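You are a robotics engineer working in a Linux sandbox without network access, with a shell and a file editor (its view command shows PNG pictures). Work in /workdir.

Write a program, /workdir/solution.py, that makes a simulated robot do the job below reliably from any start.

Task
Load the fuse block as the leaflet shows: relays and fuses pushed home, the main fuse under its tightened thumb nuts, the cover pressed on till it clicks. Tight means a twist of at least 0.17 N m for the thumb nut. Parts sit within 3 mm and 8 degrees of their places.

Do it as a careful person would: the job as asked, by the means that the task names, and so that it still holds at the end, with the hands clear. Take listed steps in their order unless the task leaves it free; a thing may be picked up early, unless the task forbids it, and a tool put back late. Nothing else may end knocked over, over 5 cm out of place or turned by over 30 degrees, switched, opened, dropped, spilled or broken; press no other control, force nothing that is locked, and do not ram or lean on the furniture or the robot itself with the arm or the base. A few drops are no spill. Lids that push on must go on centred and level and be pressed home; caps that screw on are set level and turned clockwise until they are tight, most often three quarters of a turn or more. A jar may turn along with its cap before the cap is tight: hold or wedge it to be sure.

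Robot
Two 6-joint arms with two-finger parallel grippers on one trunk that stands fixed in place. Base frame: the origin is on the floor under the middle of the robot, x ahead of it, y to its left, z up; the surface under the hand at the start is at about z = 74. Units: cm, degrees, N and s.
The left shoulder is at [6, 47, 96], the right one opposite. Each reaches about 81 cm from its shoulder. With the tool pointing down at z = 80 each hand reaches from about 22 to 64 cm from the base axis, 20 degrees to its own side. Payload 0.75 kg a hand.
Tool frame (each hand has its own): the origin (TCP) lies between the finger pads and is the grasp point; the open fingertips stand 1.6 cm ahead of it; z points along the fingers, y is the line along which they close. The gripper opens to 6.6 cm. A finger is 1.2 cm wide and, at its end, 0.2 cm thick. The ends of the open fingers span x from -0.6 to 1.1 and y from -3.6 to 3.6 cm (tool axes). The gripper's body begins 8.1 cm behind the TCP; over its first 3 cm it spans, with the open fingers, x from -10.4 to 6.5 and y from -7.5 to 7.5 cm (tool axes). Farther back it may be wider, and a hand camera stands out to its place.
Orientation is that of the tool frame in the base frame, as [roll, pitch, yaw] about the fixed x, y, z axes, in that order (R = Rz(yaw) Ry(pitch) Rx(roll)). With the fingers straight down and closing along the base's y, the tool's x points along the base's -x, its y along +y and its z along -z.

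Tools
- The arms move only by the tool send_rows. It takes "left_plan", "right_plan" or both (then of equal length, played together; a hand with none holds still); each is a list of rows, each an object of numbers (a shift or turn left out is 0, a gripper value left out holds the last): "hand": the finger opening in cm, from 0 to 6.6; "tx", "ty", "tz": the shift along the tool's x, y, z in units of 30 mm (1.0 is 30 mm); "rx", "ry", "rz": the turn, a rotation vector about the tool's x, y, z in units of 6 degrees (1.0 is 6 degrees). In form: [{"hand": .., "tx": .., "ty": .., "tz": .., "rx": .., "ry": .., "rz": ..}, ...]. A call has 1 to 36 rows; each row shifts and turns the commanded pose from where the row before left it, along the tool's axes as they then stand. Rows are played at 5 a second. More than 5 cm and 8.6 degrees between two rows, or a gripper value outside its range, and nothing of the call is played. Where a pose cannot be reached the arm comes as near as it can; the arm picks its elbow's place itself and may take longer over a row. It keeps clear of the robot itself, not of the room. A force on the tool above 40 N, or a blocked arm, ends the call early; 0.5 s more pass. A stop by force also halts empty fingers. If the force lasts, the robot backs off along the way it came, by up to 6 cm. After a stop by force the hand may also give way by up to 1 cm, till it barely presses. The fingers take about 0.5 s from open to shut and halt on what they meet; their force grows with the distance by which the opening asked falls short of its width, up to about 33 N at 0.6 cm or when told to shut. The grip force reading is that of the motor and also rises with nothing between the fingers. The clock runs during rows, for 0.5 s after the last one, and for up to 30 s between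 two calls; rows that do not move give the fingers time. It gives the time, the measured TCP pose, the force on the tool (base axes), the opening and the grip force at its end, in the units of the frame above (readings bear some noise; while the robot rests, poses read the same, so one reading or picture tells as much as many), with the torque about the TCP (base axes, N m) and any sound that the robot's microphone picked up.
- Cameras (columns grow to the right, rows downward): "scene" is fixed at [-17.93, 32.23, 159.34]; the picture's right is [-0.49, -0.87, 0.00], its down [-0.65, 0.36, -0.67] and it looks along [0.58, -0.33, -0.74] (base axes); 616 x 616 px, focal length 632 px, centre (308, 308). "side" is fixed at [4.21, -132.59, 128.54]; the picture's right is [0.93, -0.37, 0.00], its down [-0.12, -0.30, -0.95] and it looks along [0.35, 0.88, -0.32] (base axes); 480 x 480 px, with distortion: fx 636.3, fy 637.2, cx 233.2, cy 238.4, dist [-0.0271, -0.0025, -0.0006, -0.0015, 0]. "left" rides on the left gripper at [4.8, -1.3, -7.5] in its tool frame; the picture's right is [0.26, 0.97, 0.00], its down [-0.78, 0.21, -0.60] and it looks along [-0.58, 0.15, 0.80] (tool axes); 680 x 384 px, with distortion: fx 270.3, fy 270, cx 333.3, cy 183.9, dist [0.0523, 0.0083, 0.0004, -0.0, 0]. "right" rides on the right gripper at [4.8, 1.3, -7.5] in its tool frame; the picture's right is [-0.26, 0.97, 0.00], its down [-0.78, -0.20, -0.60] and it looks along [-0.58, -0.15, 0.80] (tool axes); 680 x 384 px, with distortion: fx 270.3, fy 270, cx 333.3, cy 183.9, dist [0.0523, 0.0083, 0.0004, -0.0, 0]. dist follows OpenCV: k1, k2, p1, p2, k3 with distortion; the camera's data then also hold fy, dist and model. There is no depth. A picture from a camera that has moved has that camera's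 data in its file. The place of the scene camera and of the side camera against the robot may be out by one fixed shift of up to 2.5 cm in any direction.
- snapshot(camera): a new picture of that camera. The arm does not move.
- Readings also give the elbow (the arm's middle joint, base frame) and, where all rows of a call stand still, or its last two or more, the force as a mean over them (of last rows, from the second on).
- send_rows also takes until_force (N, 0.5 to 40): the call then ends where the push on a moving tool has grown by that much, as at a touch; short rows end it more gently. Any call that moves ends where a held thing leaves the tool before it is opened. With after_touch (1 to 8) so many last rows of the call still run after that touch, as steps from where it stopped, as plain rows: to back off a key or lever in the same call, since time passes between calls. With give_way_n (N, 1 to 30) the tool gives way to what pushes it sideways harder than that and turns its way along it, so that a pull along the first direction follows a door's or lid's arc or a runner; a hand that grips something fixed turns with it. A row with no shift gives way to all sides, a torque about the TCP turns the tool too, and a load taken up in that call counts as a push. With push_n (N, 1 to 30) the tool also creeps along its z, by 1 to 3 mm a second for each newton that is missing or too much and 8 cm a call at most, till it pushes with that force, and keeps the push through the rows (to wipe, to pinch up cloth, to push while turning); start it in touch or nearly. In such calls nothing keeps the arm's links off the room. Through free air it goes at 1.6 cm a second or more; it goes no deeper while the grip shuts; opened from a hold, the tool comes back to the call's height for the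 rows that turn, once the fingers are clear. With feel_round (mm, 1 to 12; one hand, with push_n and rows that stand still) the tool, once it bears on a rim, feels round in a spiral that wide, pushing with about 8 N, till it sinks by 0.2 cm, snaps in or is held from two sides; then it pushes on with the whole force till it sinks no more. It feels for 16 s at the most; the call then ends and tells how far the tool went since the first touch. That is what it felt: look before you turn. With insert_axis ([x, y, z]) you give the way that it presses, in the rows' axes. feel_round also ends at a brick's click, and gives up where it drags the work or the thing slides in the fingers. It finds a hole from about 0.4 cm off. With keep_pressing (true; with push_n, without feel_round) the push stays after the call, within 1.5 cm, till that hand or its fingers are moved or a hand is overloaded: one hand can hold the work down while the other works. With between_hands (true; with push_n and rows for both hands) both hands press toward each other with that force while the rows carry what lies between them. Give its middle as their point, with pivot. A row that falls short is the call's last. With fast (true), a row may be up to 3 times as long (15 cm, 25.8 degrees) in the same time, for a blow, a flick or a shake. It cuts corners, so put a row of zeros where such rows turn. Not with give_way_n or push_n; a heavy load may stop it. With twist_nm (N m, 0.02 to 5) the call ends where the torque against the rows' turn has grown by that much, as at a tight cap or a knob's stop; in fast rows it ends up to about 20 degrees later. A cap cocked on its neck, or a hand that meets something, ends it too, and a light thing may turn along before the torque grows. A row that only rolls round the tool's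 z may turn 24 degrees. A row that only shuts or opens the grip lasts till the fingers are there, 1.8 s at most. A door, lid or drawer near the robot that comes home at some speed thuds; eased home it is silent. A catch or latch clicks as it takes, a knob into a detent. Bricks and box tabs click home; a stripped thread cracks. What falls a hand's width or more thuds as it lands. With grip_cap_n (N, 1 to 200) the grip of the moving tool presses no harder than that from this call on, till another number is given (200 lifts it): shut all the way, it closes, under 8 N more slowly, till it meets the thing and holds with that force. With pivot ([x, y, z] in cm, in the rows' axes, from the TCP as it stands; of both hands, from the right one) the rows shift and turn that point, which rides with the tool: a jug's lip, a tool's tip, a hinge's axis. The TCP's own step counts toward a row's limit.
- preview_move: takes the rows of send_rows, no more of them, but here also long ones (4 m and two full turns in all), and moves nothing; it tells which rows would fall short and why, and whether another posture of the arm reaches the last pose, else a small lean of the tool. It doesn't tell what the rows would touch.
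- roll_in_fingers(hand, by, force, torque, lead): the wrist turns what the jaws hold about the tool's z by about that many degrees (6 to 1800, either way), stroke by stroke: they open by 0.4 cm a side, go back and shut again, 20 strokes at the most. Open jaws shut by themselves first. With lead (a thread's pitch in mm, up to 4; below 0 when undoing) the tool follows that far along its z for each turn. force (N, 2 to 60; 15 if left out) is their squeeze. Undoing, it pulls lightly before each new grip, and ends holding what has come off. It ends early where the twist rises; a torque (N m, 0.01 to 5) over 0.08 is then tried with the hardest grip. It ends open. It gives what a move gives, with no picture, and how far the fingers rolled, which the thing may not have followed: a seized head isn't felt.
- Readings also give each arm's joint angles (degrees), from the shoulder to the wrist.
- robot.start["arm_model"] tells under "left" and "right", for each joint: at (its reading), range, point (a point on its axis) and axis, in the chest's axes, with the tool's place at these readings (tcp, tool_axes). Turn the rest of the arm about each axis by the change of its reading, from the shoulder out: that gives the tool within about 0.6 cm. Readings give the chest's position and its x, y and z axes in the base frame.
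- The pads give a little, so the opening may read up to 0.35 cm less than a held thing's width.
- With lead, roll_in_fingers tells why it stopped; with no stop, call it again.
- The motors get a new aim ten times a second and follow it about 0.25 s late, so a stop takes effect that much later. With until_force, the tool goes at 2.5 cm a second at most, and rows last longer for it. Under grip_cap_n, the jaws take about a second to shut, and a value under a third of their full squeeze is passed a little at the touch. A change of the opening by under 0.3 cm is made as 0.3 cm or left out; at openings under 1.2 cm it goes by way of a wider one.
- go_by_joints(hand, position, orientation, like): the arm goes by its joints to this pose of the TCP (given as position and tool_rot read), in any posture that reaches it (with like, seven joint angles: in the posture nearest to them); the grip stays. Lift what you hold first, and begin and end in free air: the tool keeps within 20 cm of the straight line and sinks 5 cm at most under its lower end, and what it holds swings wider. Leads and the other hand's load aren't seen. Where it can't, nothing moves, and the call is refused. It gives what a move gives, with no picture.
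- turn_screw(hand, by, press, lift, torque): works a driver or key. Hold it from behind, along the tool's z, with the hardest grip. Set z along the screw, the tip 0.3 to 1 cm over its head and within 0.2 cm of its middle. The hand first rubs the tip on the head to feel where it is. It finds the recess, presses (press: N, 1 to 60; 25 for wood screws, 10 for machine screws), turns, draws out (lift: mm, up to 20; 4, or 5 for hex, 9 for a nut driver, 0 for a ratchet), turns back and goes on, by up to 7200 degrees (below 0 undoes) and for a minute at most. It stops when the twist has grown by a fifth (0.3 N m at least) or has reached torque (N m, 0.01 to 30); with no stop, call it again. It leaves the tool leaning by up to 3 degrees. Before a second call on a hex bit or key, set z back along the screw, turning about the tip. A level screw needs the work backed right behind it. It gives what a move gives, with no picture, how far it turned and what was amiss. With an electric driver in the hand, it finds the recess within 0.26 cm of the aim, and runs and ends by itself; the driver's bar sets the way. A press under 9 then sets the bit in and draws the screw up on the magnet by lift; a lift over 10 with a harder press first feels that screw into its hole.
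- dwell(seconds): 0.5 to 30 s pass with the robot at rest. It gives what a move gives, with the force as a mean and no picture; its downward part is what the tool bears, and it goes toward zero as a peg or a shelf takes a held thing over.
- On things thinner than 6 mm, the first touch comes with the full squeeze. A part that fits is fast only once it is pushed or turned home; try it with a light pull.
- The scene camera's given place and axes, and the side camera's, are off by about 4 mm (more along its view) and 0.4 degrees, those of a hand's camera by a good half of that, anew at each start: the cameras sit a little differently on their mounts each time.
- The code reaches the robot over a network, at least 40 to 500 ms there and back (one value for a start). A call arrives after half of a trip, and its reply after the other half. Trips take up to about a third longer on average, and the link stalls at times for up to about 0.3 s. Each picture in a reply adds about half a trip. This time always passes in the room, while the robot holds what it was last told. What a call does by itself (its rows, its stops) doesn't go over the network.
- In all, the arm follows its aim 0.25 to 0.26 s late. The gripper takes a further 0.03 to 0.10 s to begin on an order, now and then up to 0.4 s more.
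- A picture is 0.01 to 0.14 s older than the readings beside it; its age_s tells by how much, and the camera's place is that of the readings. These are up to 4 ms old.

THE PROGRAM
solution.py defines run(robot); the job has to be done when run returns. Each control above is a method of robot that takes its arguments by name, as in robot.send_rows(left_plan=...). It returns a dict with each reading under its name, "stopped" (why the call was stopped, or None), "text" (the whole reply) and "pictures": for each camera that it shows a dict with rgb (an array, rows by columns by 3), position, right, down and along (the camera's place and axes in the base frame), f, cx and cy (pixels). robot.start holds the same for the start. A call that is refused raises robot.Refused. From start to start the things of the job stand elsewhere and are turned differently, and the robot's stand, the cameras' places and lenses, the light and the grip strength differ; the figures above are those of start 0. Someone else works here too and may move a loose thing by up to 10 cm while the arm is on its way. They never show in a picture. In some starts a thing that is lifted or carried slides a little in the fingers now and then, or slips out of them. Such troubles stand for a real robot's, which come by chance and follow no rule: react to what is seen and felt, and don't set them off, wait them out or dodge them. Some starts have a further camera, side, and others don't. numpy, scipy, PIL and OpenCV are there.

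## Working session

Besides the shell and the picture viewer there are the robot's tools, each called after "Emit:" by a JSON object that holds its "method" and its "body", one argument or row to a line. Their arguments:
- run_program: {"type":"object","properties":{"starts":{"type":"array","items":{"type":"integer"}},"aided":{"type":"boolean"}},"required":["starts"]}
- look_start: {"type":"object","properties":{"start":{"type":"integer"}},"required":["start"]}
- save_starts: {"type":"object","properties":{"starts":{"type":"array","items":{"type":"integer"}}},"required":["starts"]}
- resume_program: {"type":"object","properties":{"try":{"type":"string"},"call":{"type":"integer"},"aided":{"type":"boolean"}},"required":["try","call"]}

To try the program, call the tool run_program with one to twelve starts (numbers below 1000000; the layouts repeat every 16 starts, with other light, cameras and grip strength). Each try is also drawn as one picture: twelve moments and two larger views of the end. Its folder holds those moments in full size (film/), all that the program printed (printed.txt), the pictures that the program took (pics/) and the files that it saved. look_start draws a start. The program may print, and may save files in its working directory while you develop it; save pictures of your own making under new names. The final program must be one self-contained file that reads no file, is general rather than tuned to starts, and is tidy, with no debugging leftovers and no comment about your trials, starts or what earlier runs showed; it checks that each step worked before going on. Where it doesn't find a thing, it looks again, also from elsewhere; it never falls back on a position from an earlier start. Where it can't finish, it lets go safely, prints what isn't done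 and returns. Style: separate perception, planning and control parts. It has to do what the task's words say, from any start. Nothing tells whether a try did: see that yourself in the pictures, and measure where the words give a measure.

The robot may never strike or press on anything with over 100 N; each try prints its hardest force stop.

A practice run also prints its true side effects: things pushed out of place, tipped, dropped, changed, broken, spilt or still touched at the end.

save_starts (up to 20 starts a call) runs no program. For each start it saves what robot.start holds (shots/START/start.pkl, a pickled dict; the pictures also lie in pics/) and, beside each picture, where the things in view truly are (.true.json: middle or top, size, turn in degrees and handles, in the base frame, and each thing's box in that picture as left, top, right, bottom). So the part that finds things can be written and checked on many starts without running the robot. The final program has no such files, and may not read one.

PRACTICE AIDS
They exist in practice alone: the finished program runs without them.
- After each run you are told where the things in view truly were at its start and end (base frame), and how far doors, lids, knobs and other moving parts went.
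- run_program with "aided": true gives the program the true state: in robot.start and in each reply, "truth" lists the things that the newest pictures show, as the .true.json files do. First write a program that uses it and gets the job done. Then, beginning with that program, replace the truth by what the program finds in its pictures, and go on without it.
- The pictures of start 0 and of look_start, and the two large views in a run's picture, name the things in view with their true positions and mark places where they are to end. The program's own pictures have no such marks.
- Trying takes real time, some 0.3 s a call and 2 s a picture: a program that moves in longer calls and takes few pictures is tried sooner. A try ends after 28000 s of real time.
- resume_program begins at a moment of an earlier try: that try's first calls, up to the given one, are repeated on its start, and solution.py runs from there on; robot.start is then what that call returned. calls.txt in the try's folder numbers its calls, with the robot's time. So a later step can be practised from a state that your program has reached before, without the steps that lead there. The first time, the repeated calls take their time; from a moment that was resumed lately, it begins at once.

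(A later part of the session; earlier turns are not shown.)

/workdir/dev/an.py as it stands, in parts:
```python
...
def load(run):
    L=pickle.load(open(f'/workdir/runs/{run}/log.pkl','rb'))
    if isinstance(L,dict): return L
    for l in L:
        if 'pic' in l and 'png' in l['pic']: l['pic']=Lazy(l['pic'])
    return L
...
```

```bash
cd /workdir && cat src/e_plan.py src/f_arm.py
```

```text
# ======================================================================================
# Planning
# ======================================================================================

SIGN = {"left": 1, "right": -1}


def parked(side):
    return shift(28.0, 42.0 * SIGN[side], 102.0) @ down()


def overlook(side, x, y, z):
    """A tool pose whose camera looks straight down."""
    return shift(x, y, z) @ down(90 * SIGN[side], 30)


def viewpoints(side):
    """Tool poses from which a hand's camera sees its side of the table, strip by strip."""
    return [overlook(side, x, y * SIGN[side], 96.0) for x, y in
            ((44, 32), (44, 47), (36, 18), (52, 38), (33, 40), (44, 60), (50, 22), (32, 4))]


def grasp_on(kind, side, lean):
    """The tool's pose in a piece's frame, leaning toward the arm's side, with the pads' middle on its axis."""
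    tool = down(90 * SIGN[side], lean)
    middle = carry(tool, (0.1 if kind is NUT else 0.35, 0.0, 1.6 - kind.depth / 2))
    return shift(0.0, -middle[1], -kind.depth - carry(tool, FINGER[1:3])[:, 2].min()) @ tool


def hovering(tool, height):
    """A pose above a grasp, drawn back so that the camera keeps the piece in view."""
    steep = np.degrees(np.arcsin(tool[2, 0]))
    return shift(z=height) @ tool @ shift(x=max(0.0, height - 2.5) * max(0.0, 15.0 - steep) / 60.0)


def plan_grasp(arm, kind, top, goal, leans):
    """A turn of the piece's frame that leaves it looking the same, and a grasp that reaches both `top` and `goal`."""
    apart = heading(goal) - heading(top)
    spins = np.arange(0.0, 360.0, kind.period) if kind.period else apart + np.arange(-90.0, 91.0, 30.0)
    for lean in leans:
        grasp = grasp_on(kind, arm.side, lean)
        if arm.reaches(goal @ grasp, hovering(goal @ grasp, 6.0)):
            for spin in sorted(spins, key=lambda spin: abs(wrap(spin - apart))):
                tool = top @ turn("z", spin) @ grasp
                if arm.reaches(tool, hovering(tool, 9.0)):
                    return turn("z", spin), grasp
    return None


def next_offset(missed, spread):
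    """Where to try a part next that has stood on its socket at the `missed` offsets."""
    grid = lattice(8, 8) * spread / 2.5

    def near(points, width):
        return np.exp(-0.5 * (np.linalg.norm(grid[:, None] - points, axis=2) / width) ** 2)

    chance = near(np.zeros((1, 2)), spread)[:, 0] * (1 - 0.85 * near(np.reshape(missed, (-1, 2)), 0.06)).prod(1)
    return grid[(near(grid, 0.06) @ chance).argmax()]
# ======================================================================================
# Control
# ======================================================================================


class Trouble(Exception):
    """A step didn't work out."""


class Chain:
    """The kinematics of one arm, as its readings see it."""

    def __init__(self, model, chest):
        self.real = [k for k, axis in enumerate(model["axis"]) if norm(axis) > 0.5]
        self.rest, self.limits = np.array(model["at"])[self.real], np.array(model["range"])[self.real]
        self.points = carry(chest, np.array(model["point"])[self.real])
        self.axes = np.array([chest[:3, :3] @ model["axis"][k] / norm(model["axis"][k]) for k in self.real])
        self.tool = chest @ frame(Rotation.from_matrix(np.transpose(model["tool_axes"])).as_matrix(), model["tcp"])

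    def forward(self, joints):
        """The tool's pose, and its step for a degree of each joint."""
        turns = Rotation.from_rotvec(self.axes * (joints - self.rest)[:, None], degrees=True).as_matrix()
        pose, points, axes = np.eye(4), [], []
        for point, axis, rot in zip(self.points, self.axes, turns):
            points.append(carry(pose, point))
            axes.append(pose[:3, :3] @ axis)
            pose = pose @ frame(rot, point - rot @ point)
        pose = pose @ self.tool
        return pose, np.hstack([np.radians(np.cross(axes, pose[:3, 3] - points)), axes]).T

    def inverse(self, goal, joints):
        """Joint angles near the given ones for a pose, and how far they fall short of it."""
        weights = np.array([1.0, 1.0, 1.0, 0.3, 0.3, 0.3])
        for _ in range(60):
            pose, slope = self.forward(joints)
            miss, slope = between(pose, goal) * weights, slope * weights[:, None]
            if norm(miss) < 1e-3:
                break
            step = np.linalg.solve(slope.T @ slope + 2e-4 * np.eye(6), slope.T @ miss)
            joints = np.clip(joints + step * min(1.0, 15.0 / np.abs(step).max()), *self.limits.T)
        return joints, norm(miss)


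class Arm:
    """One arm. Poses are true ones in the room, but for `read` and `aim`, which the robot deals in.

    The joints are soft and stick, so the aim is put ahead of the goal, joint by joint: by the sag,
    by the lead that overcomes friction, and by what a wanted push winds them up.
    """

    SPRING = np.array([3.8, 3.8, 5.0, 1.2, 1.5, 1.2])    # N m per degree
    BAND = np.array([0.12, 0.88, 0.3, 0.12, 0.16, 0.1])  # degrees of lead that set a joint going
    OPEN = 6.6

    def __init__(self, robot, side, belief):
        self.robot, self.side, self.belief = robot, side, belief
        start = robot.start
        chest = frame(np.transpose(start["chest axes"]), start["chest position"])
        self.chain = Chain(start["arm_model"][side], chest)
        self.sag = np.array([0.0, -1.15, -0.6, 0.0, 0.0, 0.0])
        self._note(start)
        self.aim = self.looked_from = self.read
        picture = start["pictures"][side]
        axes = Rotation.from_matrix(np.column_stack([picture["right"], picture["down"], picture["along"]]))
        self.mount = inv(self.read) @ frame(axes.as_matrix(), picture["position"])
        belief.reset(side, np.zeros(6), [0.7, 0.7, 0.7, 3.0, 3.0, 3.0])

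    @property
    def pose(self):
        return nudged(self.read, self.belief[self.side])

    def _note(self, reply):
        def reading(name):
            return np.array(reply[f"{self.side}_{name}"], float)

        self.reply, self.gap, self.force = reply, float(reading("finger_gap")), reading("force")
        self.read = turn("xyz", reading("tool_rot"))
        self.read[:3, 3] = reading("position")
        self.joints, _ = self.chain.inverse(self.read, reading("joint angles")[self.chain.real])

    def solve(self, goal):
        """Joint angles that truly bring the tool to a pose, and how far they fall short."""
        return self.chain.inverse(nudged(goal, -self.belief[self.side]), self.joints)

    def reaches(self, *goals):
        """Whether the tool gets to these poses with every joint clear of its limits."""
        for goal in goals:
            joints, short = self.solve(goal)
            if short > 0.05 or np.abs(joints[:, None] - self.chain.limits).min() < 4.0:
                return False
        return True

    def jump(self, goal):
        """Goes through free air by the joints, which also tells exactly where the aim lies."""
        angles = Rotation.from_matrix(goal[:3, :3]).as_euler("xyz", degrees=True)
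        self._note(self.robot.go_by_joints(hand=self.side, position=goal[:3, 3].tolist(), orientation=angles.tolist(),
                                           like=self.reply[f"{self.side}_joint angles"]))
        self.aim = goal

    def _send(self, legs, still=1, gap=None, **options):
        """Leads the aim along (pose, cm per row) legs."""
        rows, aim = [], self.aim
        for goal, pace in legs:
            step = between(aim, goal)
            count = int(max(1, np.ceil(norm(step[:3]) / pace), np.ceil(norm(step[3:]) / min(8.0, 2.0 + 2.0 * pace))))
            for pose in [nudged(aim, step * k / count) for k in range(1, count + 1)]:
                row = to_step(inv(aim) @ pose) / (3, 3, 3, 6, 6, 6)
                rows.append((dict(zip(("tx", "ty", "tz", "rx", "ry", "rz"), row.tolist())), pose))
                aim = pose
        rows += [({}, aim) for _ in range(still)]
        if gap is not None:
            rows[0][0]["hand"] = float(np.clip(gap, 0.0, self.OPEN))
        for first in range(0, len(rows), 36):
            batch = rows[first:first + 36]
            self._note(self.robot.send_rows(**{f"{self.side}_plan": [row for row, _ in batch]}, **options))
            self.aim = self.read if self.reply["stopped"] else batch[-1][1]
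            #D trace('send', side=self.side, aim=self.aim, read=self.read, pose=self.pose, force=self.force, gap=self.gap, rows=len(batch), sag=self.sag.copy(), text=self.reply['text'], stopped=self.reply['stopped'])
            if any("out of reach" in key for key in self.reply):
                self.aim = self.read
                raise Trouble(f"the {self.side} hand can't reach so far")
            if self.reply["stopped"]:
                return False
        return True

    def move(self, goal, pace=0.3, push=None, gap=None):
        """One step toward a pose; with `push` the tool bears down on something with that force (N)."""
        before, (want, short) = self.joints, self.solve(goal)
        if short > 0.05:
            raise Trouble(f"the {self.side} hand can't reach so far")
        way = np.clip((want - before) / 0.04, -1.0, 1.0)
        lead = self.sag + self.BAND * way
        if push is not None:
            lead = lead + np.degrees(self.chain.forward(want)[1][2] * -push) / 100 / self.SPRING
        legs = [(self.chain.forward(before + lead)[0], 1.5), (self.chain.forward(want + lead)[0], pace)]
        free = self._send(legs, gap=gap)
        if free and push is None:
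            moved, left = self.joints - before, want + lead - self.joints
            sag = np.where(np.abs(moved) > 0.06, left - self.BAND * np.sign(moved),
                           np.clip(self.sag, left - self.BAND, left + self.BAND))
            self.sag += 0.7 * (sag - self.sag)
        #D trace('move', side=self.side, goal=goal, miss=between(goal, self.pose), push=push, dq=self.joints - want, way=way)
        return free

    def travel(self, goal, gap=None, height=87.0):
        """Goes up to a height that clears the things on the table, across, and down to a pose."""
        if self.pose[2, 3] < height - 0.5:
            self.move(shift(z=height - self.pose[2, 3]) @ self.pose, 1.5)
        if goal[2, 3] < height - 0.5:
            self.move(shift(z=height - goal[2, 3]) @ goal, 3.0, gap=gap)
        self.move(goal, 3.0 if goal[2, 3] > height - 0.5 else 1.0, gap=gap)

    def settle(self, goal, within, pace=0.3, tries=4):
        """Steps toward a pose till the tool is that near it across."""
        for _ in range(tries):
            self.move(goal, pace)
            if norm(between(self.pose, goal)[:2]) < within:
                return

    def grip(self, gap, **options):
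        self._send([], still=4, gap=gap, **options)

    def look(self):
        """A picture from the hand's camera; the reading error may have drifted with the posture."""
        step = between(self.looked_from, self.read)
        far, round_by = min(norm(step[:3]), 40.0), min(norm(step[3:]), 60.0)
        self.belief.loosen(self.side, np.repeat([0.01 + 0.015 * far + 0.005 * round_by,
                                                 0.03 + 0.03 * far + 0.015 * round_by], 3))
        self.looked_from = self.read
        picture = self.robot.snapshot(camera=self.side)["pictures"][self.side]
        #D trace('look', gap=self.gap, side=self.side, pic=picture, read=self.read, mount=self.mount, mean=self.belief.mean.copy(), cov=self.belief.cov.copy(), spans=dict(self.belief.spans))
        shot = Shot(picture, self.side, self.read, self.mount)
        for finger in fingers(self.gap):
            shot.hide(carry(inv(self.mount), finger))
        return shot
```

```bash
cd /workdir && cat src/g_job.py exp/g1.py exp/trace.py; cat dev/an.py dev/says.py dev/views.py dev/crop.py
```

```text
class Hand:
    """An arm with the piece that it holds; `held` is the pose of the piece's top in the tool's frame."""

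    def __init__(self, arm):
        self.arm, self.kind, self.held = arm, None, None

    @property
    def top(self):
        return self.arm.pose @ self.held

    def tool_for(self, top):
        return top @ inv(self.held)

    def check(self, shot, slack=(0.05, 0.1, 0.1, 0.3, 0.3, 1.0)):
        """Measures the piece in the fingers anew."""
        slack = np.multiply(slack, (1, 1, 1, 1, 1, 1 if self.kind.period else 0.01))
        seen = find_piece(shot, self.kind, inv(self.arm.mount) @ self.held, slack)
        if seen is not None:
            self.held = self.arm.mount @ seen
        return seen is not None


class Job:
    """The steps of the leaflet."""

    def __init__(self, robot):
        self.belief = Belief()
        self.left, self.right = (Hand(Arm(robot, side, self.belief)) for side in ("left", "right"))
        self.block, self.tray = Block(self.belief), Tray(self.belief)

    def get_ready(self):
        """Finds where each camera sits on its hand, and the block."""
        for arm in (self.right.arm, self.left.arm):
            arm.jump(parked(arm.side))
        for arm in (self.right.arm, self.left.arm):
            for x, y in ((32, 8), (32, 20), (45, 45), (32, 35)):
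                arm.travel(overlook(arm.side, x, y * SIGN[arm.side], 88.0))
                mount = find_mount(arm.look(), arm.gap)
                if mount is not None:
                    arm.mount = mount
                    break
            #D say('mount', arm.side, arm.mount[:3, 3], x, y)
            if arm is self.right.arm:
                arm.travel(parked(arm.side))
        self.seek(arm, self.block, [overlook("left", x, y, 92.0) for x, y in ((46, 3), (44, 10), (40, -3))])

    def seek(self, arm, thing, views=None):
        for view in views or viewpoints(arm.side):
            if arm.reaches(view):
                arm.travel(view, gap=arm.OPEN)
                if thing.find(arm.look(), view[:2, 3] - (0, 5 * SIGN[arm.side]), 22.0):
                    #D say('found', thing.name, self.belief[thing.name], 'from', view[:3, 3])
                    return
        raise Trouble(f"the {thing.name} is nowhere to be seen")

    def close_in(self, arm, thing, spot, kind, goal, leans):
        """Brings the open fingers round a piece; gives its pose on the thing and the grasp, or None if it is gone."""
        def planned():
            plan = plan_grasp(arm, kind, thing.pose @ spot, goal, leans)
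            if plan is None:
                raise Trouble(f"the {kind.name} is out of reach")
            return spot @ plan[0], plan[1]

        arm.travel(hovering(thing.pose @ np.matmul(*planned()), 9.0), gap=kind.width + 1.6)
        if not thing.find(arm.look(), thing.pose[:2, 3], 3.0):
            return None
        spot, grasp = planned()
        for height, pace in ((5.0, 0.8), (2.4, 0.5), (0.0, 0.3)):
            arm.settle(hovering(thing.pose @ spot @ grasp, height), 0.5 if height > 3 else 0.25, pace, tries=2)
            if not thing.track(arm.look()):
                return None
        return spot, grasp

    def take(self, hand, thing, spot, kind, goal, leans):
        """Picks up the piece at `spot` on a thing, with a grasp that also reaches the goal."""
        arm = hand.arm
        for _ in range(5):
            found = thing.name in self.belief.spans and self.close_in(arm, thing, spot, kind, goal, leans)
            if found:
                break
            #D say('lost', thing.name)
            self.seek(arm, thing)
        else:
            raise Trouble(f"the {kind.name} can't be reached")
        spot, grasp = found
        arm.grip(0.0)
        self.belief.loosen(thing.name, (0.05, 0.05, 0.2))
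        thing.track(arm.look())
        off = to_step(grasp @ inv(arm.pose) @ thing.pose @ spot)
        #D say('take', kind.name, 'gap', arm.gap, 'off', off, 'lean', np.degrees(np.arcsin(grasp[2, 0])))
        hand.kind, hand.held = kind, inv(grasp) @ from_step(off * (0, 1, 1, 1, 0, 0))
        arm.move(shift(z=2.5) @ arm.pose, 0.4)
        arm.move(shift(z=4.0) @ arm.pose, 1.5)
        if abs(arm.gap - kind.width) > 0.35 or not hand.check(arm.look(), (0.1, 0.15, 0.15, 0.4, 0.5, 1.5)):
            raise Trouble(f"the {kind.name} isn't in the hand")

    def offset(self, hand, place):
        """Looks, and tells how the held piece's foot lies to where it belongs."""
        shot = hand.arm.look()
        tracked = self.block.track(shot) or self.block.regain(shot)
        seen = hand.check(shot)
        foot = shift(z=-place.kind.height)
        off = to_step(inv(self.block.pose @ place.top @ foot) @ hand.top @ foot)
        #D say('  ', _sys._getframe(1).f_code.co_name, int(tracked), int(seen), off, 'F', hand.arm.force[2], 'stop' * bool(hand.arm.reply['stopped']), sounds(hand.arm))
        return off

    def over(self, hand, place, height, offset=(0.0, 0.0)):
        """The tool pose that holds the piece at a height over its home."""
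        return hand.tool_for(self.block.pose @ place.top @ shift(*offset, height))

    def enter(self, hand, place):
        """Sets the held piece into its place, trying round about till it sinks in."""
        arm, lip, missed = hand.arm, place.travel, []
        arm.travel(hovering(self.over(hand, place, 0.0), lip + 4.5), height=82.5 + place.kind.height + 1.0)
        self.block.regain(arm.look())
        arm.move(self.over(hand, place, lip + 1.8), 0.5)
        self.offset(hand, place)
        for _ in range(12):
            offset = next_offset(missed, 0.08)
            for height, within in ((lip + 0.7, 0.3), (lip + 0.25, 0.06)):
                arm.settle(self.over(hand, place, height, offset), within, 0.25)
                self.offset(hand, place)
            arm.settle(self.over(hand, place, lip + 0.15, offset), 0.04, 0.1)
            arm.move(self.over(hand, place, lip - 0.25, offset), 0.1, push=0.0)
            arm.move(self.over(hand, place, lip - 0.5, offset), 0.1, push=4.0)
            off = self.offset(hand, place)
            if off[2] < lip - 0.25:
                return
            missed.append(off[:2])
            arm.move(shift(z=0.5) @ arm.pose, 0.3, push=0.0)
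        raise Trouble(f"the {place.kind.name} doesn't go into {place.name}")

    def press(self, hand, place, forces=(10.0, 17.0, 23.0, 28.0, 32.0, 35.0)):
        """Pushes ever harder till the piece is home, and once more."""
        home = False
        for force in forces:
            hand.arm.move(self.over(hand, place, -0.05), 0.2, push=force)
            was, home = home, self.offset(hand, place)[2] < 0.18
            if was and home:
                break
        hand.arm.move(hand.arm.pose, push=0.0)
        return home

    def let_go(self, hand):
        arm = hand.arm
        arm.grip(hand.kind.width + 1.0)
        hand.kind = hand.held = None
        arm.move(shift(z=2.5) @ arm.pose, 0.4)
        arm.move(shift(z=2.5) @ arm.pose, 1.0)

    def inspect(self, arm, place):
        """How a piece lies to where it belongs, or None if it isn't there."""
        shot = arm.look()
        self.block.track(shot)
        expected = self.block.seen(shot) @ place.top
        seen = find_piece(shot, place.kind, expected, np.array([0.3, 0.3, 0.6, 1.0, 1.0, 3.0]))
        #D say('  inspect', place.name, None if seen is None else to_step(inv(expected) @ seen))
        return None if seen is None else to_step(inv(expected) @ seen)

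    def set_down(self, hand, top):
        """Stands the held piece on the table."""
        arm = hand.arm
        arm.travel(hovering(hand.tool_for(top), 3.0))
        self.block.regain(arm.look())
        arm.settle(hand.tool_for(shift(z=0.6) @ top), 0.2)
        for _ in range(8):
            height = hand.top[2, 3]
            arm.move(hand.tool_for(shift(z=height - top[2, 3] - 0.3) @ top), 0.1, push=1.0)
            #D say('  down', hand.top[2, 3] - top[2, 3], arm.force[2])
            if hand.top[2, 3] > height - 0.08 and height < top[2, 3] + 0.4:
                break
        loose = Loose(self.belief, hand.kind)
        loose.expect(hand.top)
        self.let_go(hand)
        return loose

    def plug(self, socket):
        """Moves a part from the tray into its socket; by way of the table if the left hand can't reach that."""
        kind, hand, leans = socket.kind, self.left, (30.0, 35.0, 40.0)
        hole = next(hole for hole in self.tray.filled if hole.kind is kind)
        seat, stop = self.block.pose @ socket.top, level(32.0, 0.0, 0.0, TABLE_Z + kind.height)
        direct = plan_grasp(hand.arm, kind, stop, seat, leans) is not None
        #D say('PLUG', socket.name, direct)
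        self.take(hand, self.tray, hole.top, kind, seat if direct else stop, leans)
        self.tray.filled.remove(hole)
        if not direct:
            loose = self.set_down(hand, stop)
            hand.arm.travel(parked("left"))
            hand = self.right
            hand.arm.travel(overlook("right", 42.0, -10.0, 92.0))
            self.block.regain(hand.arm.look())
            self.take(hand, loose, np.eye(4), kind, seat, leans)
        self.enter(hand, socket)
        self.press(hand, socket)
        self.let_go(hand)
        self.inspect(hand.arm, socket)
        self.block.filled.append(socket)
        if not direct:
            hand.arm.travel(parked("right"))
def extra(arm): return ' | '.join(l for l in arm.reply['text'].split('\n') if not l.startswith(('left_','chest','right_elbow','right_joint','right_pos','right_tool')))
def go(robot):
    j=Job(robot); j.get_ready()
    j.plug(RELAY_SOCKETS[2])
    j.left.arm.travel(parked('left'))
    h=j.right; arm=h.arm
    seat=j.block.pose@MAIN_SEAT.top
    j.take(h,Loose(j.belief,MAIN_FUSE),np.eye(4),MAIN_FUSE,seat,(0.,-10.,-20.))
    j.enter(h,MAIN_SEAT)
    for f in (1.,3.,5.): arm.move(j.over(h,MAIN_SEAT,-0.1),0.2,push=f); j.offset(h,MAIN_SEAT)
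    arm.move(arm.pose,push=0.); j.let_go(h); j.inspect(arm,MAIN_SEAT)
    for stud in STUDS:
        nut=Loose(j.belief,NUT); j.seek(arm,nut)
        j.take(h,nut,np.eye(4),NUT,j.block.pose@stud.top,(0.,))
        j.enter(h,stud)
        for f in (3.,6.,3.): arm.move(j.over(h,stud,0.),0.2,push=f); j.offset(h,stud)
        for k in range(3):
            arm._note(robot.roll_in_fingers(hand='right',by=360,force=15,torque=0.22,lead=1.25)); say('ROLL',extra(arm)); arm.aim=arm.read
            j.offset(h,stud)
            if arm.reply['stopped']: break
        j.let_go(h); j.inspect(arm,stud)
def run(robot):
    try: go(robot)
    finally: save()
import pickle as _pickle, traceback as _tb, sys as _sys
LOG=[]
def trace(tag, **k):
    if 'pic' in k:
        p=dict(k['pic']); p['png']=cv2.imencode('.png',np.ascontiguousarray(p.pop('rgb')))[1]; k['pic']=p
    f=_sys._getframe(1); where=[]
    while f and f.f_code.co_name!='run': where.append(f.f_code.co_name); f=f.f_back
    LOG.append(dict(tag=tag, where=where[::-1], **k))
def save(): _pickle.dump(LOG, open('log.pkl','wb'))
def say(*a):
    s=' '.join(np.array2string(np.asarray(x),precision=2,suppress_small=True,floatmode='fixed',sign=' ',max_line_width=200) if isinstance(x,(np.ndarray,float,np.floating)) else str(x) for x in a)
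    LOG.append(dict(tag='say',text=s))

def sounds(arm):
    return ' '.join(l[:150] for l in arm.reply['text'].split('\n') if 'sound' in l or 'click' in l or 'heard' in l)
import glob,sys,pickle,re,os,time
sys.path.insert(0,'/workdir/dev')
exec(compile(re.sub(r'^( *)#D ',r'\1','\n\n\n'.join(open(f).read() for f in sorted(glob.glob('/workdir/src/*.py'))),flags=re.M),'src','exec'))
exec(open('/workdir/exp/trace.py').read())
from viz import sheet
np.set_printoptions(precision=2,suppress=True,linewidth=220,sign=' ',floatmode='fixed')
def load(run):
    L=pickle.load(open(f'/workdir/runs/{run}/log.pkl','rb'))
    if isinstance(L,dict): return L
    for l in L:
        if 'pic' in l and 'png' in l['pic']: l['pic']=Lazy(l['pic'])
    return L
class Lazy(dict):
    def __missing__(s,k):
        if k=='rgb': return cv2.imdecode(s['png'],1)
        raise KeyError(k)
def last(n=None):
    R=sorted(os.listdir('/workdir/runs')); n=n or R[-1][:3]
    return [r for r in R if r.startswith(f'{int(n):03d}')]
def restore(l):
    b=Belief(); b.mean,b.cov,b.spans=l['mean'].copy(),l['cov'].copy(),dict(l['spans'])
    shot=Shot(l['pic'],l['side'],l['read'],l['mount'])
    for f in fingers(l.get('gap',6.6)): shot.hide(carry(inv(l['mount']),f))
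    return b,shot
def looks(run,pat): return [l for l in load(run) if l['tag']=='look' and re.fullmatch(pat,l.get('what') or '/'.join(l['where'][:-1]))]
exec(open('/workdir/dev/an.py').read())
L=load(sys.argv[1]); pat=sys.argv[2] if len(sys.argv)>2 else ''
for l in L:
    if l['tag']=='say' and re.search(pat,l['text']): print(re.sub(r' +',' ',l['text']))
exec(open('/workdir/dev/an.py').read())
# usage: views.py cols scale run:pattern ...
ims=[];lab=[]
for a in sys.argv[3:]:
    run,pat=a.split(':'); L=load(run)
    for i,l in enumerate(L):
        if 'pic' in l:
            w=l.get('what') or '/'.join(l['where'][-3:-1])
            if re.fullmatch(pat,w) or re.fullmatch(pat,str(i)): ims.append(l['pic']['rgb']); lab.append(f'{i} {w}')
sheet(ims,int(sys.argv[1]),'/tmp/a.png',lab,float(sys.argv[2])); print(len(ims))
exec(open('/workdir/dev/an.py').read())
# usage: crop.py run cols x0,y0,x1,y1 scale pattern [slice]
L=load(sys.argv[1]); x0,y0,x1,y1=map(int,sys.argv[3].split(',')); ims=[];lab=[]
for i,l in enumerate(L):
    if l['tag']=='look' and (re.fullmatch(sys.argv[5],'/'.join(l['where'][:-1])) or re.fullmatch(sys.argv[5],str(i))):
        ims.append(l['pic']['rgb'][y0:y1,x0:x1]); lab.append(f"{i} {l['where'][-2]}")
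if len(sys.argv)>6: k=eval(f"np.r_[{sys.argv[6]}]"); ims=[ims[i] for i in k]; lab=[lab[i] for i in k]
sheet(ims,int(sys.argv[2]),'/tmp/a.png',lab,float(sys.argv[4])); print(len(ims))
```

```bash
cd /workdir && ls runs && ls runs/014*/ runs/014*/film && python3 dev/says.py $(ls runs | grep ^014) | tail -90; cat runs/014*/calls.txt | tail -30; cat runs/014*/printed.txt | tail -20
```

```text
002_start5
003_start0
004_start0
005_start1
005_start2
005_start3
005_start4
005_start5
005_start6
005_start7
005_start8
006_start0
006_start6
007_start0
007_start6
008_start0
009_start0
009_start4
009_start6
010_start6
011_start0
011_start1
011_start10
011_start3
012_start0
012_start12
012_start2
012_start5
013_start0
013_start12
014_start0
runs/014_start0/:
calls.txt
film
film.png
log.pkl
pics
printed.txt
solution.py

runs/014_start0/film:
00_0s.png
01_30s.png
02_68s.png
03_96s.png
04_138s.png
05_174s.png
06_242s.png
07_303s.png
08_416s.png
09_516s.png
10_673s.png
11_724s.png
 enter 1 1 [ 0.15 0.16 2.11 0.26 -0.30 -0.08] F 1.50 
 enter 1 1 [-0.03 -0.05 1.29 -0.17 0.18 -0.18] F 1.20 
 enter 1 1 [ 0.06 -0.04 0.71 0.19 0.07 -0.15] F 9.50 
 press 1 1 [ 0.06 -0.03 0.46 0.31 0.43 -0.12] F 20.40 
 press 1 1 [ 0.04 0.02 0.05 0.39 0.33 -0.31] F 26.20 heard: snap
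 press 1 1 [ 0.03 0.03 0.04 0.46 0.14 -0.26] F 25.00 
 inspect K3 [ 0.03 -0.01 0.06 -0.02 0.01 -0.20]
lost main fuse
found main fuse [ 53.35 -21.92 69.39] from [ 44.00 -32.00 96.00]
take main fuse gap 1.80 off [ 0.06 -0.11 -0.09 -0.04 -0.47 0.15] lean 0.00
 enter 1 0 [ 0.08 -0.16 3.01 0.10 -0.12 -0.22] F 3.20 
 enter 1 0 [ 0.03 -0.21 1.96 0.02 0.10 -0.07] F 4.00 
 enter 1 0 [-0.02 -0.03 1.40 -0.15 -0.09 -0.22] F -3.40 
 enter 1 0 [-0.10 0.05 0.01 0.33 0.34 -0.18] F 2.90 
 go 1 0 [-0.03 -0.02 0.03 0.16 0.14 0.02] F -2.40 
 go 1 0 [ 0.03 -0.05 0.06 0.02 -0.05 0.02] F -1.20 
 go 1 0 [-0.08 0.02 -0.16 -0.12 0.22 -0.08] F 5.60 
 inspect MAIN None
found thumb nut [ 43.88 -27.16 0.34] from [ 44.00 -32.00 96.00]
take thumb nut gap 2.29 off [ 0.04 -0.08 0.27 0.51 0.25 -0.05] lean 0.00
 enter 1 1 [-0.03 -0.15 2.61 0.43 0.15 -0.20] F 1.70 
 enter 1 1 [-0.11 -0.12 1.48 -0.28 0.25 0.12] F -4.10 
 enter 1 1 [ 0.02 -0.07 1.16 0.21 0.02 0.13] F 0.90 
 enter 1 1 [-0.08 -0.24 0.79 0.19 -0.09 -0.18] F 16.80 
 enter 1 1 [-0.11 0.12 1.08 1.05 0.23 -0.28] F -6.20 
 enter 1 1 [-0.07 -0.01 1.01 0.08 0.26 -0.23] F 0.40 
 enter 1 1 [-0.05 -0.23 0.82 0.34 0.07 -0.01] F 13.10 
 enter 1 1 [ 0.01 0.03 1.55 0.28 -0.12 0.20] F -3.40 
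 enter 1 1 [-0.01 0.01 0.93 0.12 0.16 -0.28] F 2.10 
 enter 1 1 [-0.07 -0.36 0.72 -0.22 -0.34 -0.15] F 12.10 
 enter 1 1 [ 0.09 -0.16 1.56 -0.18 -0.32 0.24] F -5.40 
 enter 1 1 [ 0.08 0.06 0.95 0.29 -0.08 0.04] F 0.80 
 enter 1 1 [ 0.06 -0.09 0.63 -0.24 -0.20 0.05] F 10.40 
 enter 1 1 [ 0.12 -0.18 1.67 -0.19 -0.32 -0.01] F -5.10 
 enter 1 1 [ 0.00 0.09 0.93 0.29 0.18 -0.03] F 1.40 
 enter 1 1 [ 0.07 -0.15 0.94 -0.65 -0.19 -0.24] F 13.80 
 enter 1 1 [-0.04 -0.09 1.70 -0.07 -0.02 -0.16] F -5.60 
 enter 1 1 [ 0.13 -0.09 1.33 0.00 -0.10 0.07] F -6.00 
 enter 1 1 [ 0.09 -0.39 0.79 -0.09 -0.31 -0.13] F 13.40 
 enter 1 1 [-0.07 -0.11 1.14 0.32 0.05 -0.14] F -3.50 
 enter 1 1 [-0.05 0.03 0.98 0.51 -0.06 -0.15] F -4.10 
 enter 1 1 [ 0.04 -0.06 0.62 -0.41 -0.29 -0.04] F 12.00 
 enter 1 1 [-0.13 0.03 1.44 0.06 -0.07 -0.15] F -7.80 
 enter 1 1 [-0.11 0.03 0.86 0.19 -0.18 0.04] F 0.40 
 enter 1 1 [ 0.04 -0.10 0.47 0.01 -0.08 0.02] F 8.80 
 go 1 1 [ 0.04 -0.12 0.45 -0.10 0.17 -0.08] F 11.70 
 go 1 1 [ 0.11 -0.24 0.39 -0.12 -0.08 0.01] F 12.30 
 go 1 1 [ 0.10 -0.25 0.36 -0.43 -0.31 0.00] F -0.90 
ROLL clock: 438.1 | right_force: [7.8, 7.0, 1.3] | right_mean force: [8.06, 7.13, 0.73] | right_moment: [-0.17, 0.18, -0.01] | right_finger_gap: 0.0 | right_grasp_force: 2.2 | heard: thud, thud, thud, thud | fingers rolled: 110.0 | strokes: 2 | stopped: the grip shut on nothing
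 go 1 0 [ -1.65 2.52 0.19 -3.27 -8.48 -130.80] F 1.30 stop heard: thud, thud, thud, thud
 inspect far stud None
found thumb nut [ 31.94 -20.85 0.12] from [ 44.00 -32.00 96.00]
take thumb nut gap 2.36 off [ 0.05 0.01 0.01 0.62 0.28 1.45] lean 0.00
 enter 1 1 [ 0.12 0.07 2.42 0.71 0.02 -0.03] F 1.30 
 enter 1 1 [ 0.08 -0.05 1.43 0.01 0.20 -0.19] F 3.40 
 enter 1 1 [-0.05 0.03 1.05 0.05 0.02 -0.17] F -4.70 
 enter 1 1 [-0.06 -0.20 0.86 -0.24 -0.18 -0.13] F 17.00 
 enter 1 1 [-0.17 0.02 1.50 0.55 0.25 0.05] F -5.40 
 enter 1 1 [-0.01 -0.12 1.10 -0.04 -0.13 -0.00] F -4.30 
 enter 1 1 [ 0.46 0.19 0.97 -0.21 -0.37 0.57] F 18.50 
 enter 1 1 [ 0.02 0.09 1.50 0.29 0.18 0.34] F -6.00 
 enter 1 1 [ 0.04 0.03 1.18 -0.00 -0.01 0.01] F -1.80 
 enter 1 1 [-0.02 -0.21 0.90 -0.23 -0.37 0.25] F 18.60 
 enter 1 1 [ 0.09 0.04 1.53 0.18 -0.24 0.25] F 1.10 
 enter 1 1 [ 0.17 -0.24 1.67 -0.31 -0.53 0.00] F -5.00 
 enter 1 1 [ 0.16 -0.13 0.96 -0.52 -0.44 -0.09] F 21.70 
 enter 1 1 [-0.07 0.05 0.98 0.18 0.11 -0.12] F -4.60 
 enter 1 1 [-0.02 0.02 1.02 0.08 -0.07 0.15] F 2.90 
 enter 1 1 [-0.05 -0.19 0.88 0.08 -0.14 -0.00] F 14.80 
 enter 1 1 [-0.03 0.04 1.30 0.09 0.12 0.29] F 1.80 
 enter 1 1 [ 0.03 -0.03 1.21 -0.03 -0.20 0.31] F 3.00 
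 enter 1 1 [ 0.06 -0.01 0.98 0.12 0.11 -0.21] F 17.60 
 enter 1 1 [-0.12 0.18 1.56 0.43 0.44 -0.01] F -3.60 
 enter 1 1 [ 0.00 0.03 1.01 0.17 -0.15 -0.08] F 2.30 
 enter 1 1 [-0.06 -0.24 0.85 -0.02 -0.40 -0.34] F 20.90 
 enter 1 1 [-0.31 0.12 1.23 0.44 0.34 -0.28] F -6.60 
 enter 1 1 [-0.10 -0.27 0.98 0.27 -0.12 -0.12] F 3.50 
 enter 1 1 [-0.05 -0.28 0.81 -0.05 -0.01 -0.25] F 23.30 
 enter 1 1 [-0.30 -0.35 1.12 0.48 0.25 -0.07] F -4.80 
 enter 1 1 [-0.03 -0.00 0.87 0.28 0.12 -0.15] F -4.90 
 enter 1 1 [ 0.13 -0.04 0.87 -0.42 -0.29 -0.04] F 13.70 
 enter 1 1 [-0.04 -0.03 1.60 0.05 0.03 -0.05] F 1.20 
 enter 1 1 [-0.04 0.02 0.96 0.21 0.08 0.36] F 1.10 
 enter 1 1 [-0.11 -0.15 0.74 -0.44 0.25 -0.25] F 14.30 
 enter 1 1 [-0.10 -0.05 1.64 -0.08 0.24 -0.07] F -5.30 
 enter 1 1 [-0.05 0.01 1.10 -0.00 -0.09 0.05] F -4.90 
 enter 1 1 [-0.05 0.13 0.74 -0.19 -0.13 -0.22] F 12.50 
 enter 1 1 [ 0.03 0.19 1.68 -0.14 0.05 -0.02] F -7.20 
 enter 1 1 [ 0.01 0.02 1.31 -0.00 -0.04 0.08] F -4.30 
 enter 1 1 [ 0.06 0.02 0.89 -0.48 -0.07 -0.29] F 15.30 
416 677.4 s send_rows
417 679.4 s send_rows
418 681.6 s send_rows
419 681.9 s snapshot
420 684.1 s send_rows
421 685.7 s send_rows
422 686.0 s snapshot
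423 688.2 s send_rows
424 689.6 s send_rows
425 691.3 s send_rows
426 692.7 s send_rows
427 693.0 s snapshot
428 694.8 s send_rows
429 696.6 s send_rows
430 698.9 s send_rows
431 700.7 s send_rows
432 703.8 s send_rows
433 705.8 s send_rows
434 706.1 s snapshot
435 708.1 s send_rows
436 709.8 s send_rows
437 710.0 s snapshot
438 712.1 s send_rows
439 713.7 s send_rows
440 714.0 s snapshot
441 716.5 s send_rows
442 718.5 s send_rows
443 720.9 s send_rows
444 721.2 s snapshot
445 723.4 s send_rows
Traceback (most recent call last):
  File "solution.py", line 1190, in run
    try: go(robot)
         ~~^^^^^^^
  File "solution.py", line 1182, in go
    j.enter(h,stud)
    ~~~~~~~^^^^^^^^
  File "solution.py", line 1080, in enter
    raise Trouble(f"the {place.kind.name} doesn't go into {place.name}")
<run_path>.Trouble: the thumb nut doesn't go into near stud
```

View /workdir/start0/pics/000_scene.png

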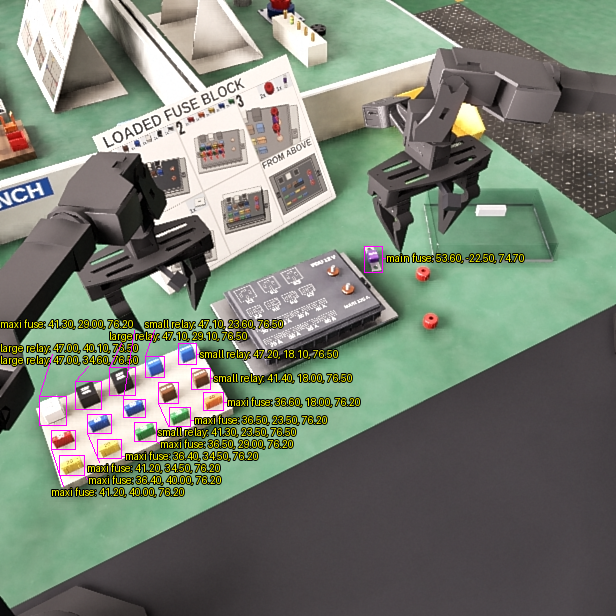

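```bash
cd /workdir && python3 - <<'E'
exec(open('/workdir/dev/an.py').read())
L=load('014_start0')
for i,l in enumerate(L):
    if l['tag']=='look' and i>330 and i<760: print(i,'/'.join(l['where'][:-1]),end='; ')
E
sed -n 150,345p runs/014*/calls.txt | tr '\n' ';' | cut -c1-3000
```

```text
332 go/take; 339 go/take; 345 go/enter; 349 go/enter/offset; 355 go/enter/offset; 367 go/enter/offset; 379 go/enter/offset; 387 go/enter/offset; 395 go/enter/offset; 411 go/enter/offset; 421 go/enter/offset; 431 go/enter/offset; 441 go/enter/offset; 449 go/enter/offset; 461 go/enter/offset; 475 go/enter/offset; 483 go/enter/offset; 493 go/enter/offset; 509 go/enter/offset; 517 go/enter/offset; 529 go/enter/offset; 545 go/enter/offset; 553 go/enter/offset; 559 go/enter/offset; 569 go/enter/offset; 577 go/enter/offset; 587 go/enter/offset; 603 go/enter/offset; 609 go/offset; 615 go/offset; 621 go/offset; 626 go/offset; 634 go/inspect; 640 go/seek; 648 go/take/close_in; 653 go/take/close_in; 657 go/take/close_in; 661 go/take/close_in; 664 go/take; 671 go/take; 677 go/enter; 681 go/enter/offset; 687 go/enter/offset; 693 go/enter/offset; 709 go/enter/offset; 719 go/enter/offset; 731 go/enter/offset; 747 go/enter/offset; 755 go/enter/offset; 150 253.9 s send_rows;151 254.2 s snapshot;152 256.6 s send_rows;153 256.9 s snapshot;154 258.8 s send_rows;155 260.2 s send_rows;156 261.8 s send_rows;157 263.9 s send_rows;158 264.2 s snapshot;159 266.4 s send_rows;160 267.8 s send_rows;161 269.7 s send_rows;162 272.2 s send_rows;163 272.4 s snapshot;164 274.6 s send_rows;165 276.5 s send_rows;166 276.8 s snapshot;167 278.4 s send_rows;168 280.2 s send_rows;169 280.4 s snapshot;170 282.3 s send_rows;171 283.9 s send_rows;172 285.7 s send_rows;173 287.5 s send_rows;174 289.7 s send_rows;175 292.1 s send_rows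;176 292.4 s snapshot;177 294.7 s send_rows;178 296.2 s send_rows;179 297.9 s send_rows;180 298.1 s snapshot;181 300.2 s send_rows;182 301.6 s send_rows;183 303.1 s send_rows;184 303.3 s snapshot;185 304.9 s send_rows;186 306.9 s send_rows;187 309.4 s send_rows;188 309.6 s snapshot;189 311.9 s send_rows;190 313.7 s send_rows;191 314.0 s snapshot;192 316.2 s send_rows;193 317.6 s send_rows;194 319.1 s send_rows;195 320.4 s send_rows;196 320.7 s snapshot;197 322.3 s send_rows;198 323.7 s send_rows;199 325.2 s send_rows;200 327.2 s send_rows;201 329.8 s send_rows;202 330.1 s snapshot;203 332.3 s send_rows;204 334.0 s send_rows;205 334.3 s snapshot;206 336.5 s send_rows;207 337.9 s send_rows;208 339.3 s send_rows;209 339.6 s snapshot;210 341.3 s send_rows;211 342.7 s send_rows;212 344.1 s send_rows;213 345.5 s send_rows;214 347.9 s send_rows;215 350.5 s send_rows;216 350.8 s snapshot;217 353.0 s send_rows;218 354.4 s send_rows;219 354.7 s snapshot;220 356.9 s send_rows;221 358.5 s send_rows;222 359.9 s send_rows;223 361.5 s send_rows;224 361.8 s snapshot;225 364.0 s send_rows;226 367.2 s send_rows;227 369.5 s send_rows;228 371.7 s send_rows;229 373.9 s send_rows;230 376.6 s send_rows;231 376.9 s snapshot;232 379.1 s send_rows;233 381.0 s send_rows;234 381.4 s snapshot;235 383.0 s send_rows;236 383.3 s snapshot;237 385.0 s send_rows;238 387.2 s send_rows;239 389.4 s send_rows;240 389.8 s snapshot;241 392.0 s send_rows;242 393.8 s send_rows;243 394.1 s snapshot;244 396.2 s send_rows;245 397.5 s send_rows;246 399.0 s send_rows;247 399.3 s snapshot;248 401.1 s send_rows;249 402.7 s send_rows;250 404.3 s send_rows;251 406.3 s send_rows;252 409.0 s send_rows;253 411.3 s send_rows;254 411.7 s snapshot;255 413.7 s send_rows;256 414.0 s snapshot;257 416.0 s send_rows;258 416.4 s snapshot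;259 418.5 s send_rows;260 418.9 s snapshot;261 438.1 s roll_in_fingers;262 438.4 s snapshot;263 440.5 s send_rows;264 443.4 s send_rows;265 445.2 s send_rows;266 445.5 s snapshot;267 448.5 s send_rows;268 448.8 s snapshot;269 452.6 s send_rows;270 454.4 s send_rows;271 454.7 s snapshot;272 457.6 s send_rows;273 457.9 s snapshot;274 460.5 s send_rows;275 460.8 s snapshot;276 463.8 s send_rows;277 464.1 s snapshot;278 466.1 s send_rows;279 466.4 s snapshot;280 469.1 s send_rows;281 471.0 s send_rows;282 471.3 s snapshot;283 473.1 s send_rows;284 475.3 s send_rows;285 475.6 s snapshot;286 478.1 s send_rows;287 478.4 s snapsh
```

```bash
cd /workdir && python3 dev/crop.py 014_start0 4 230,90,470,300 1.6 '339|345|349|355|367|379|387|395|411|421|603|621'
```

```text
12
```

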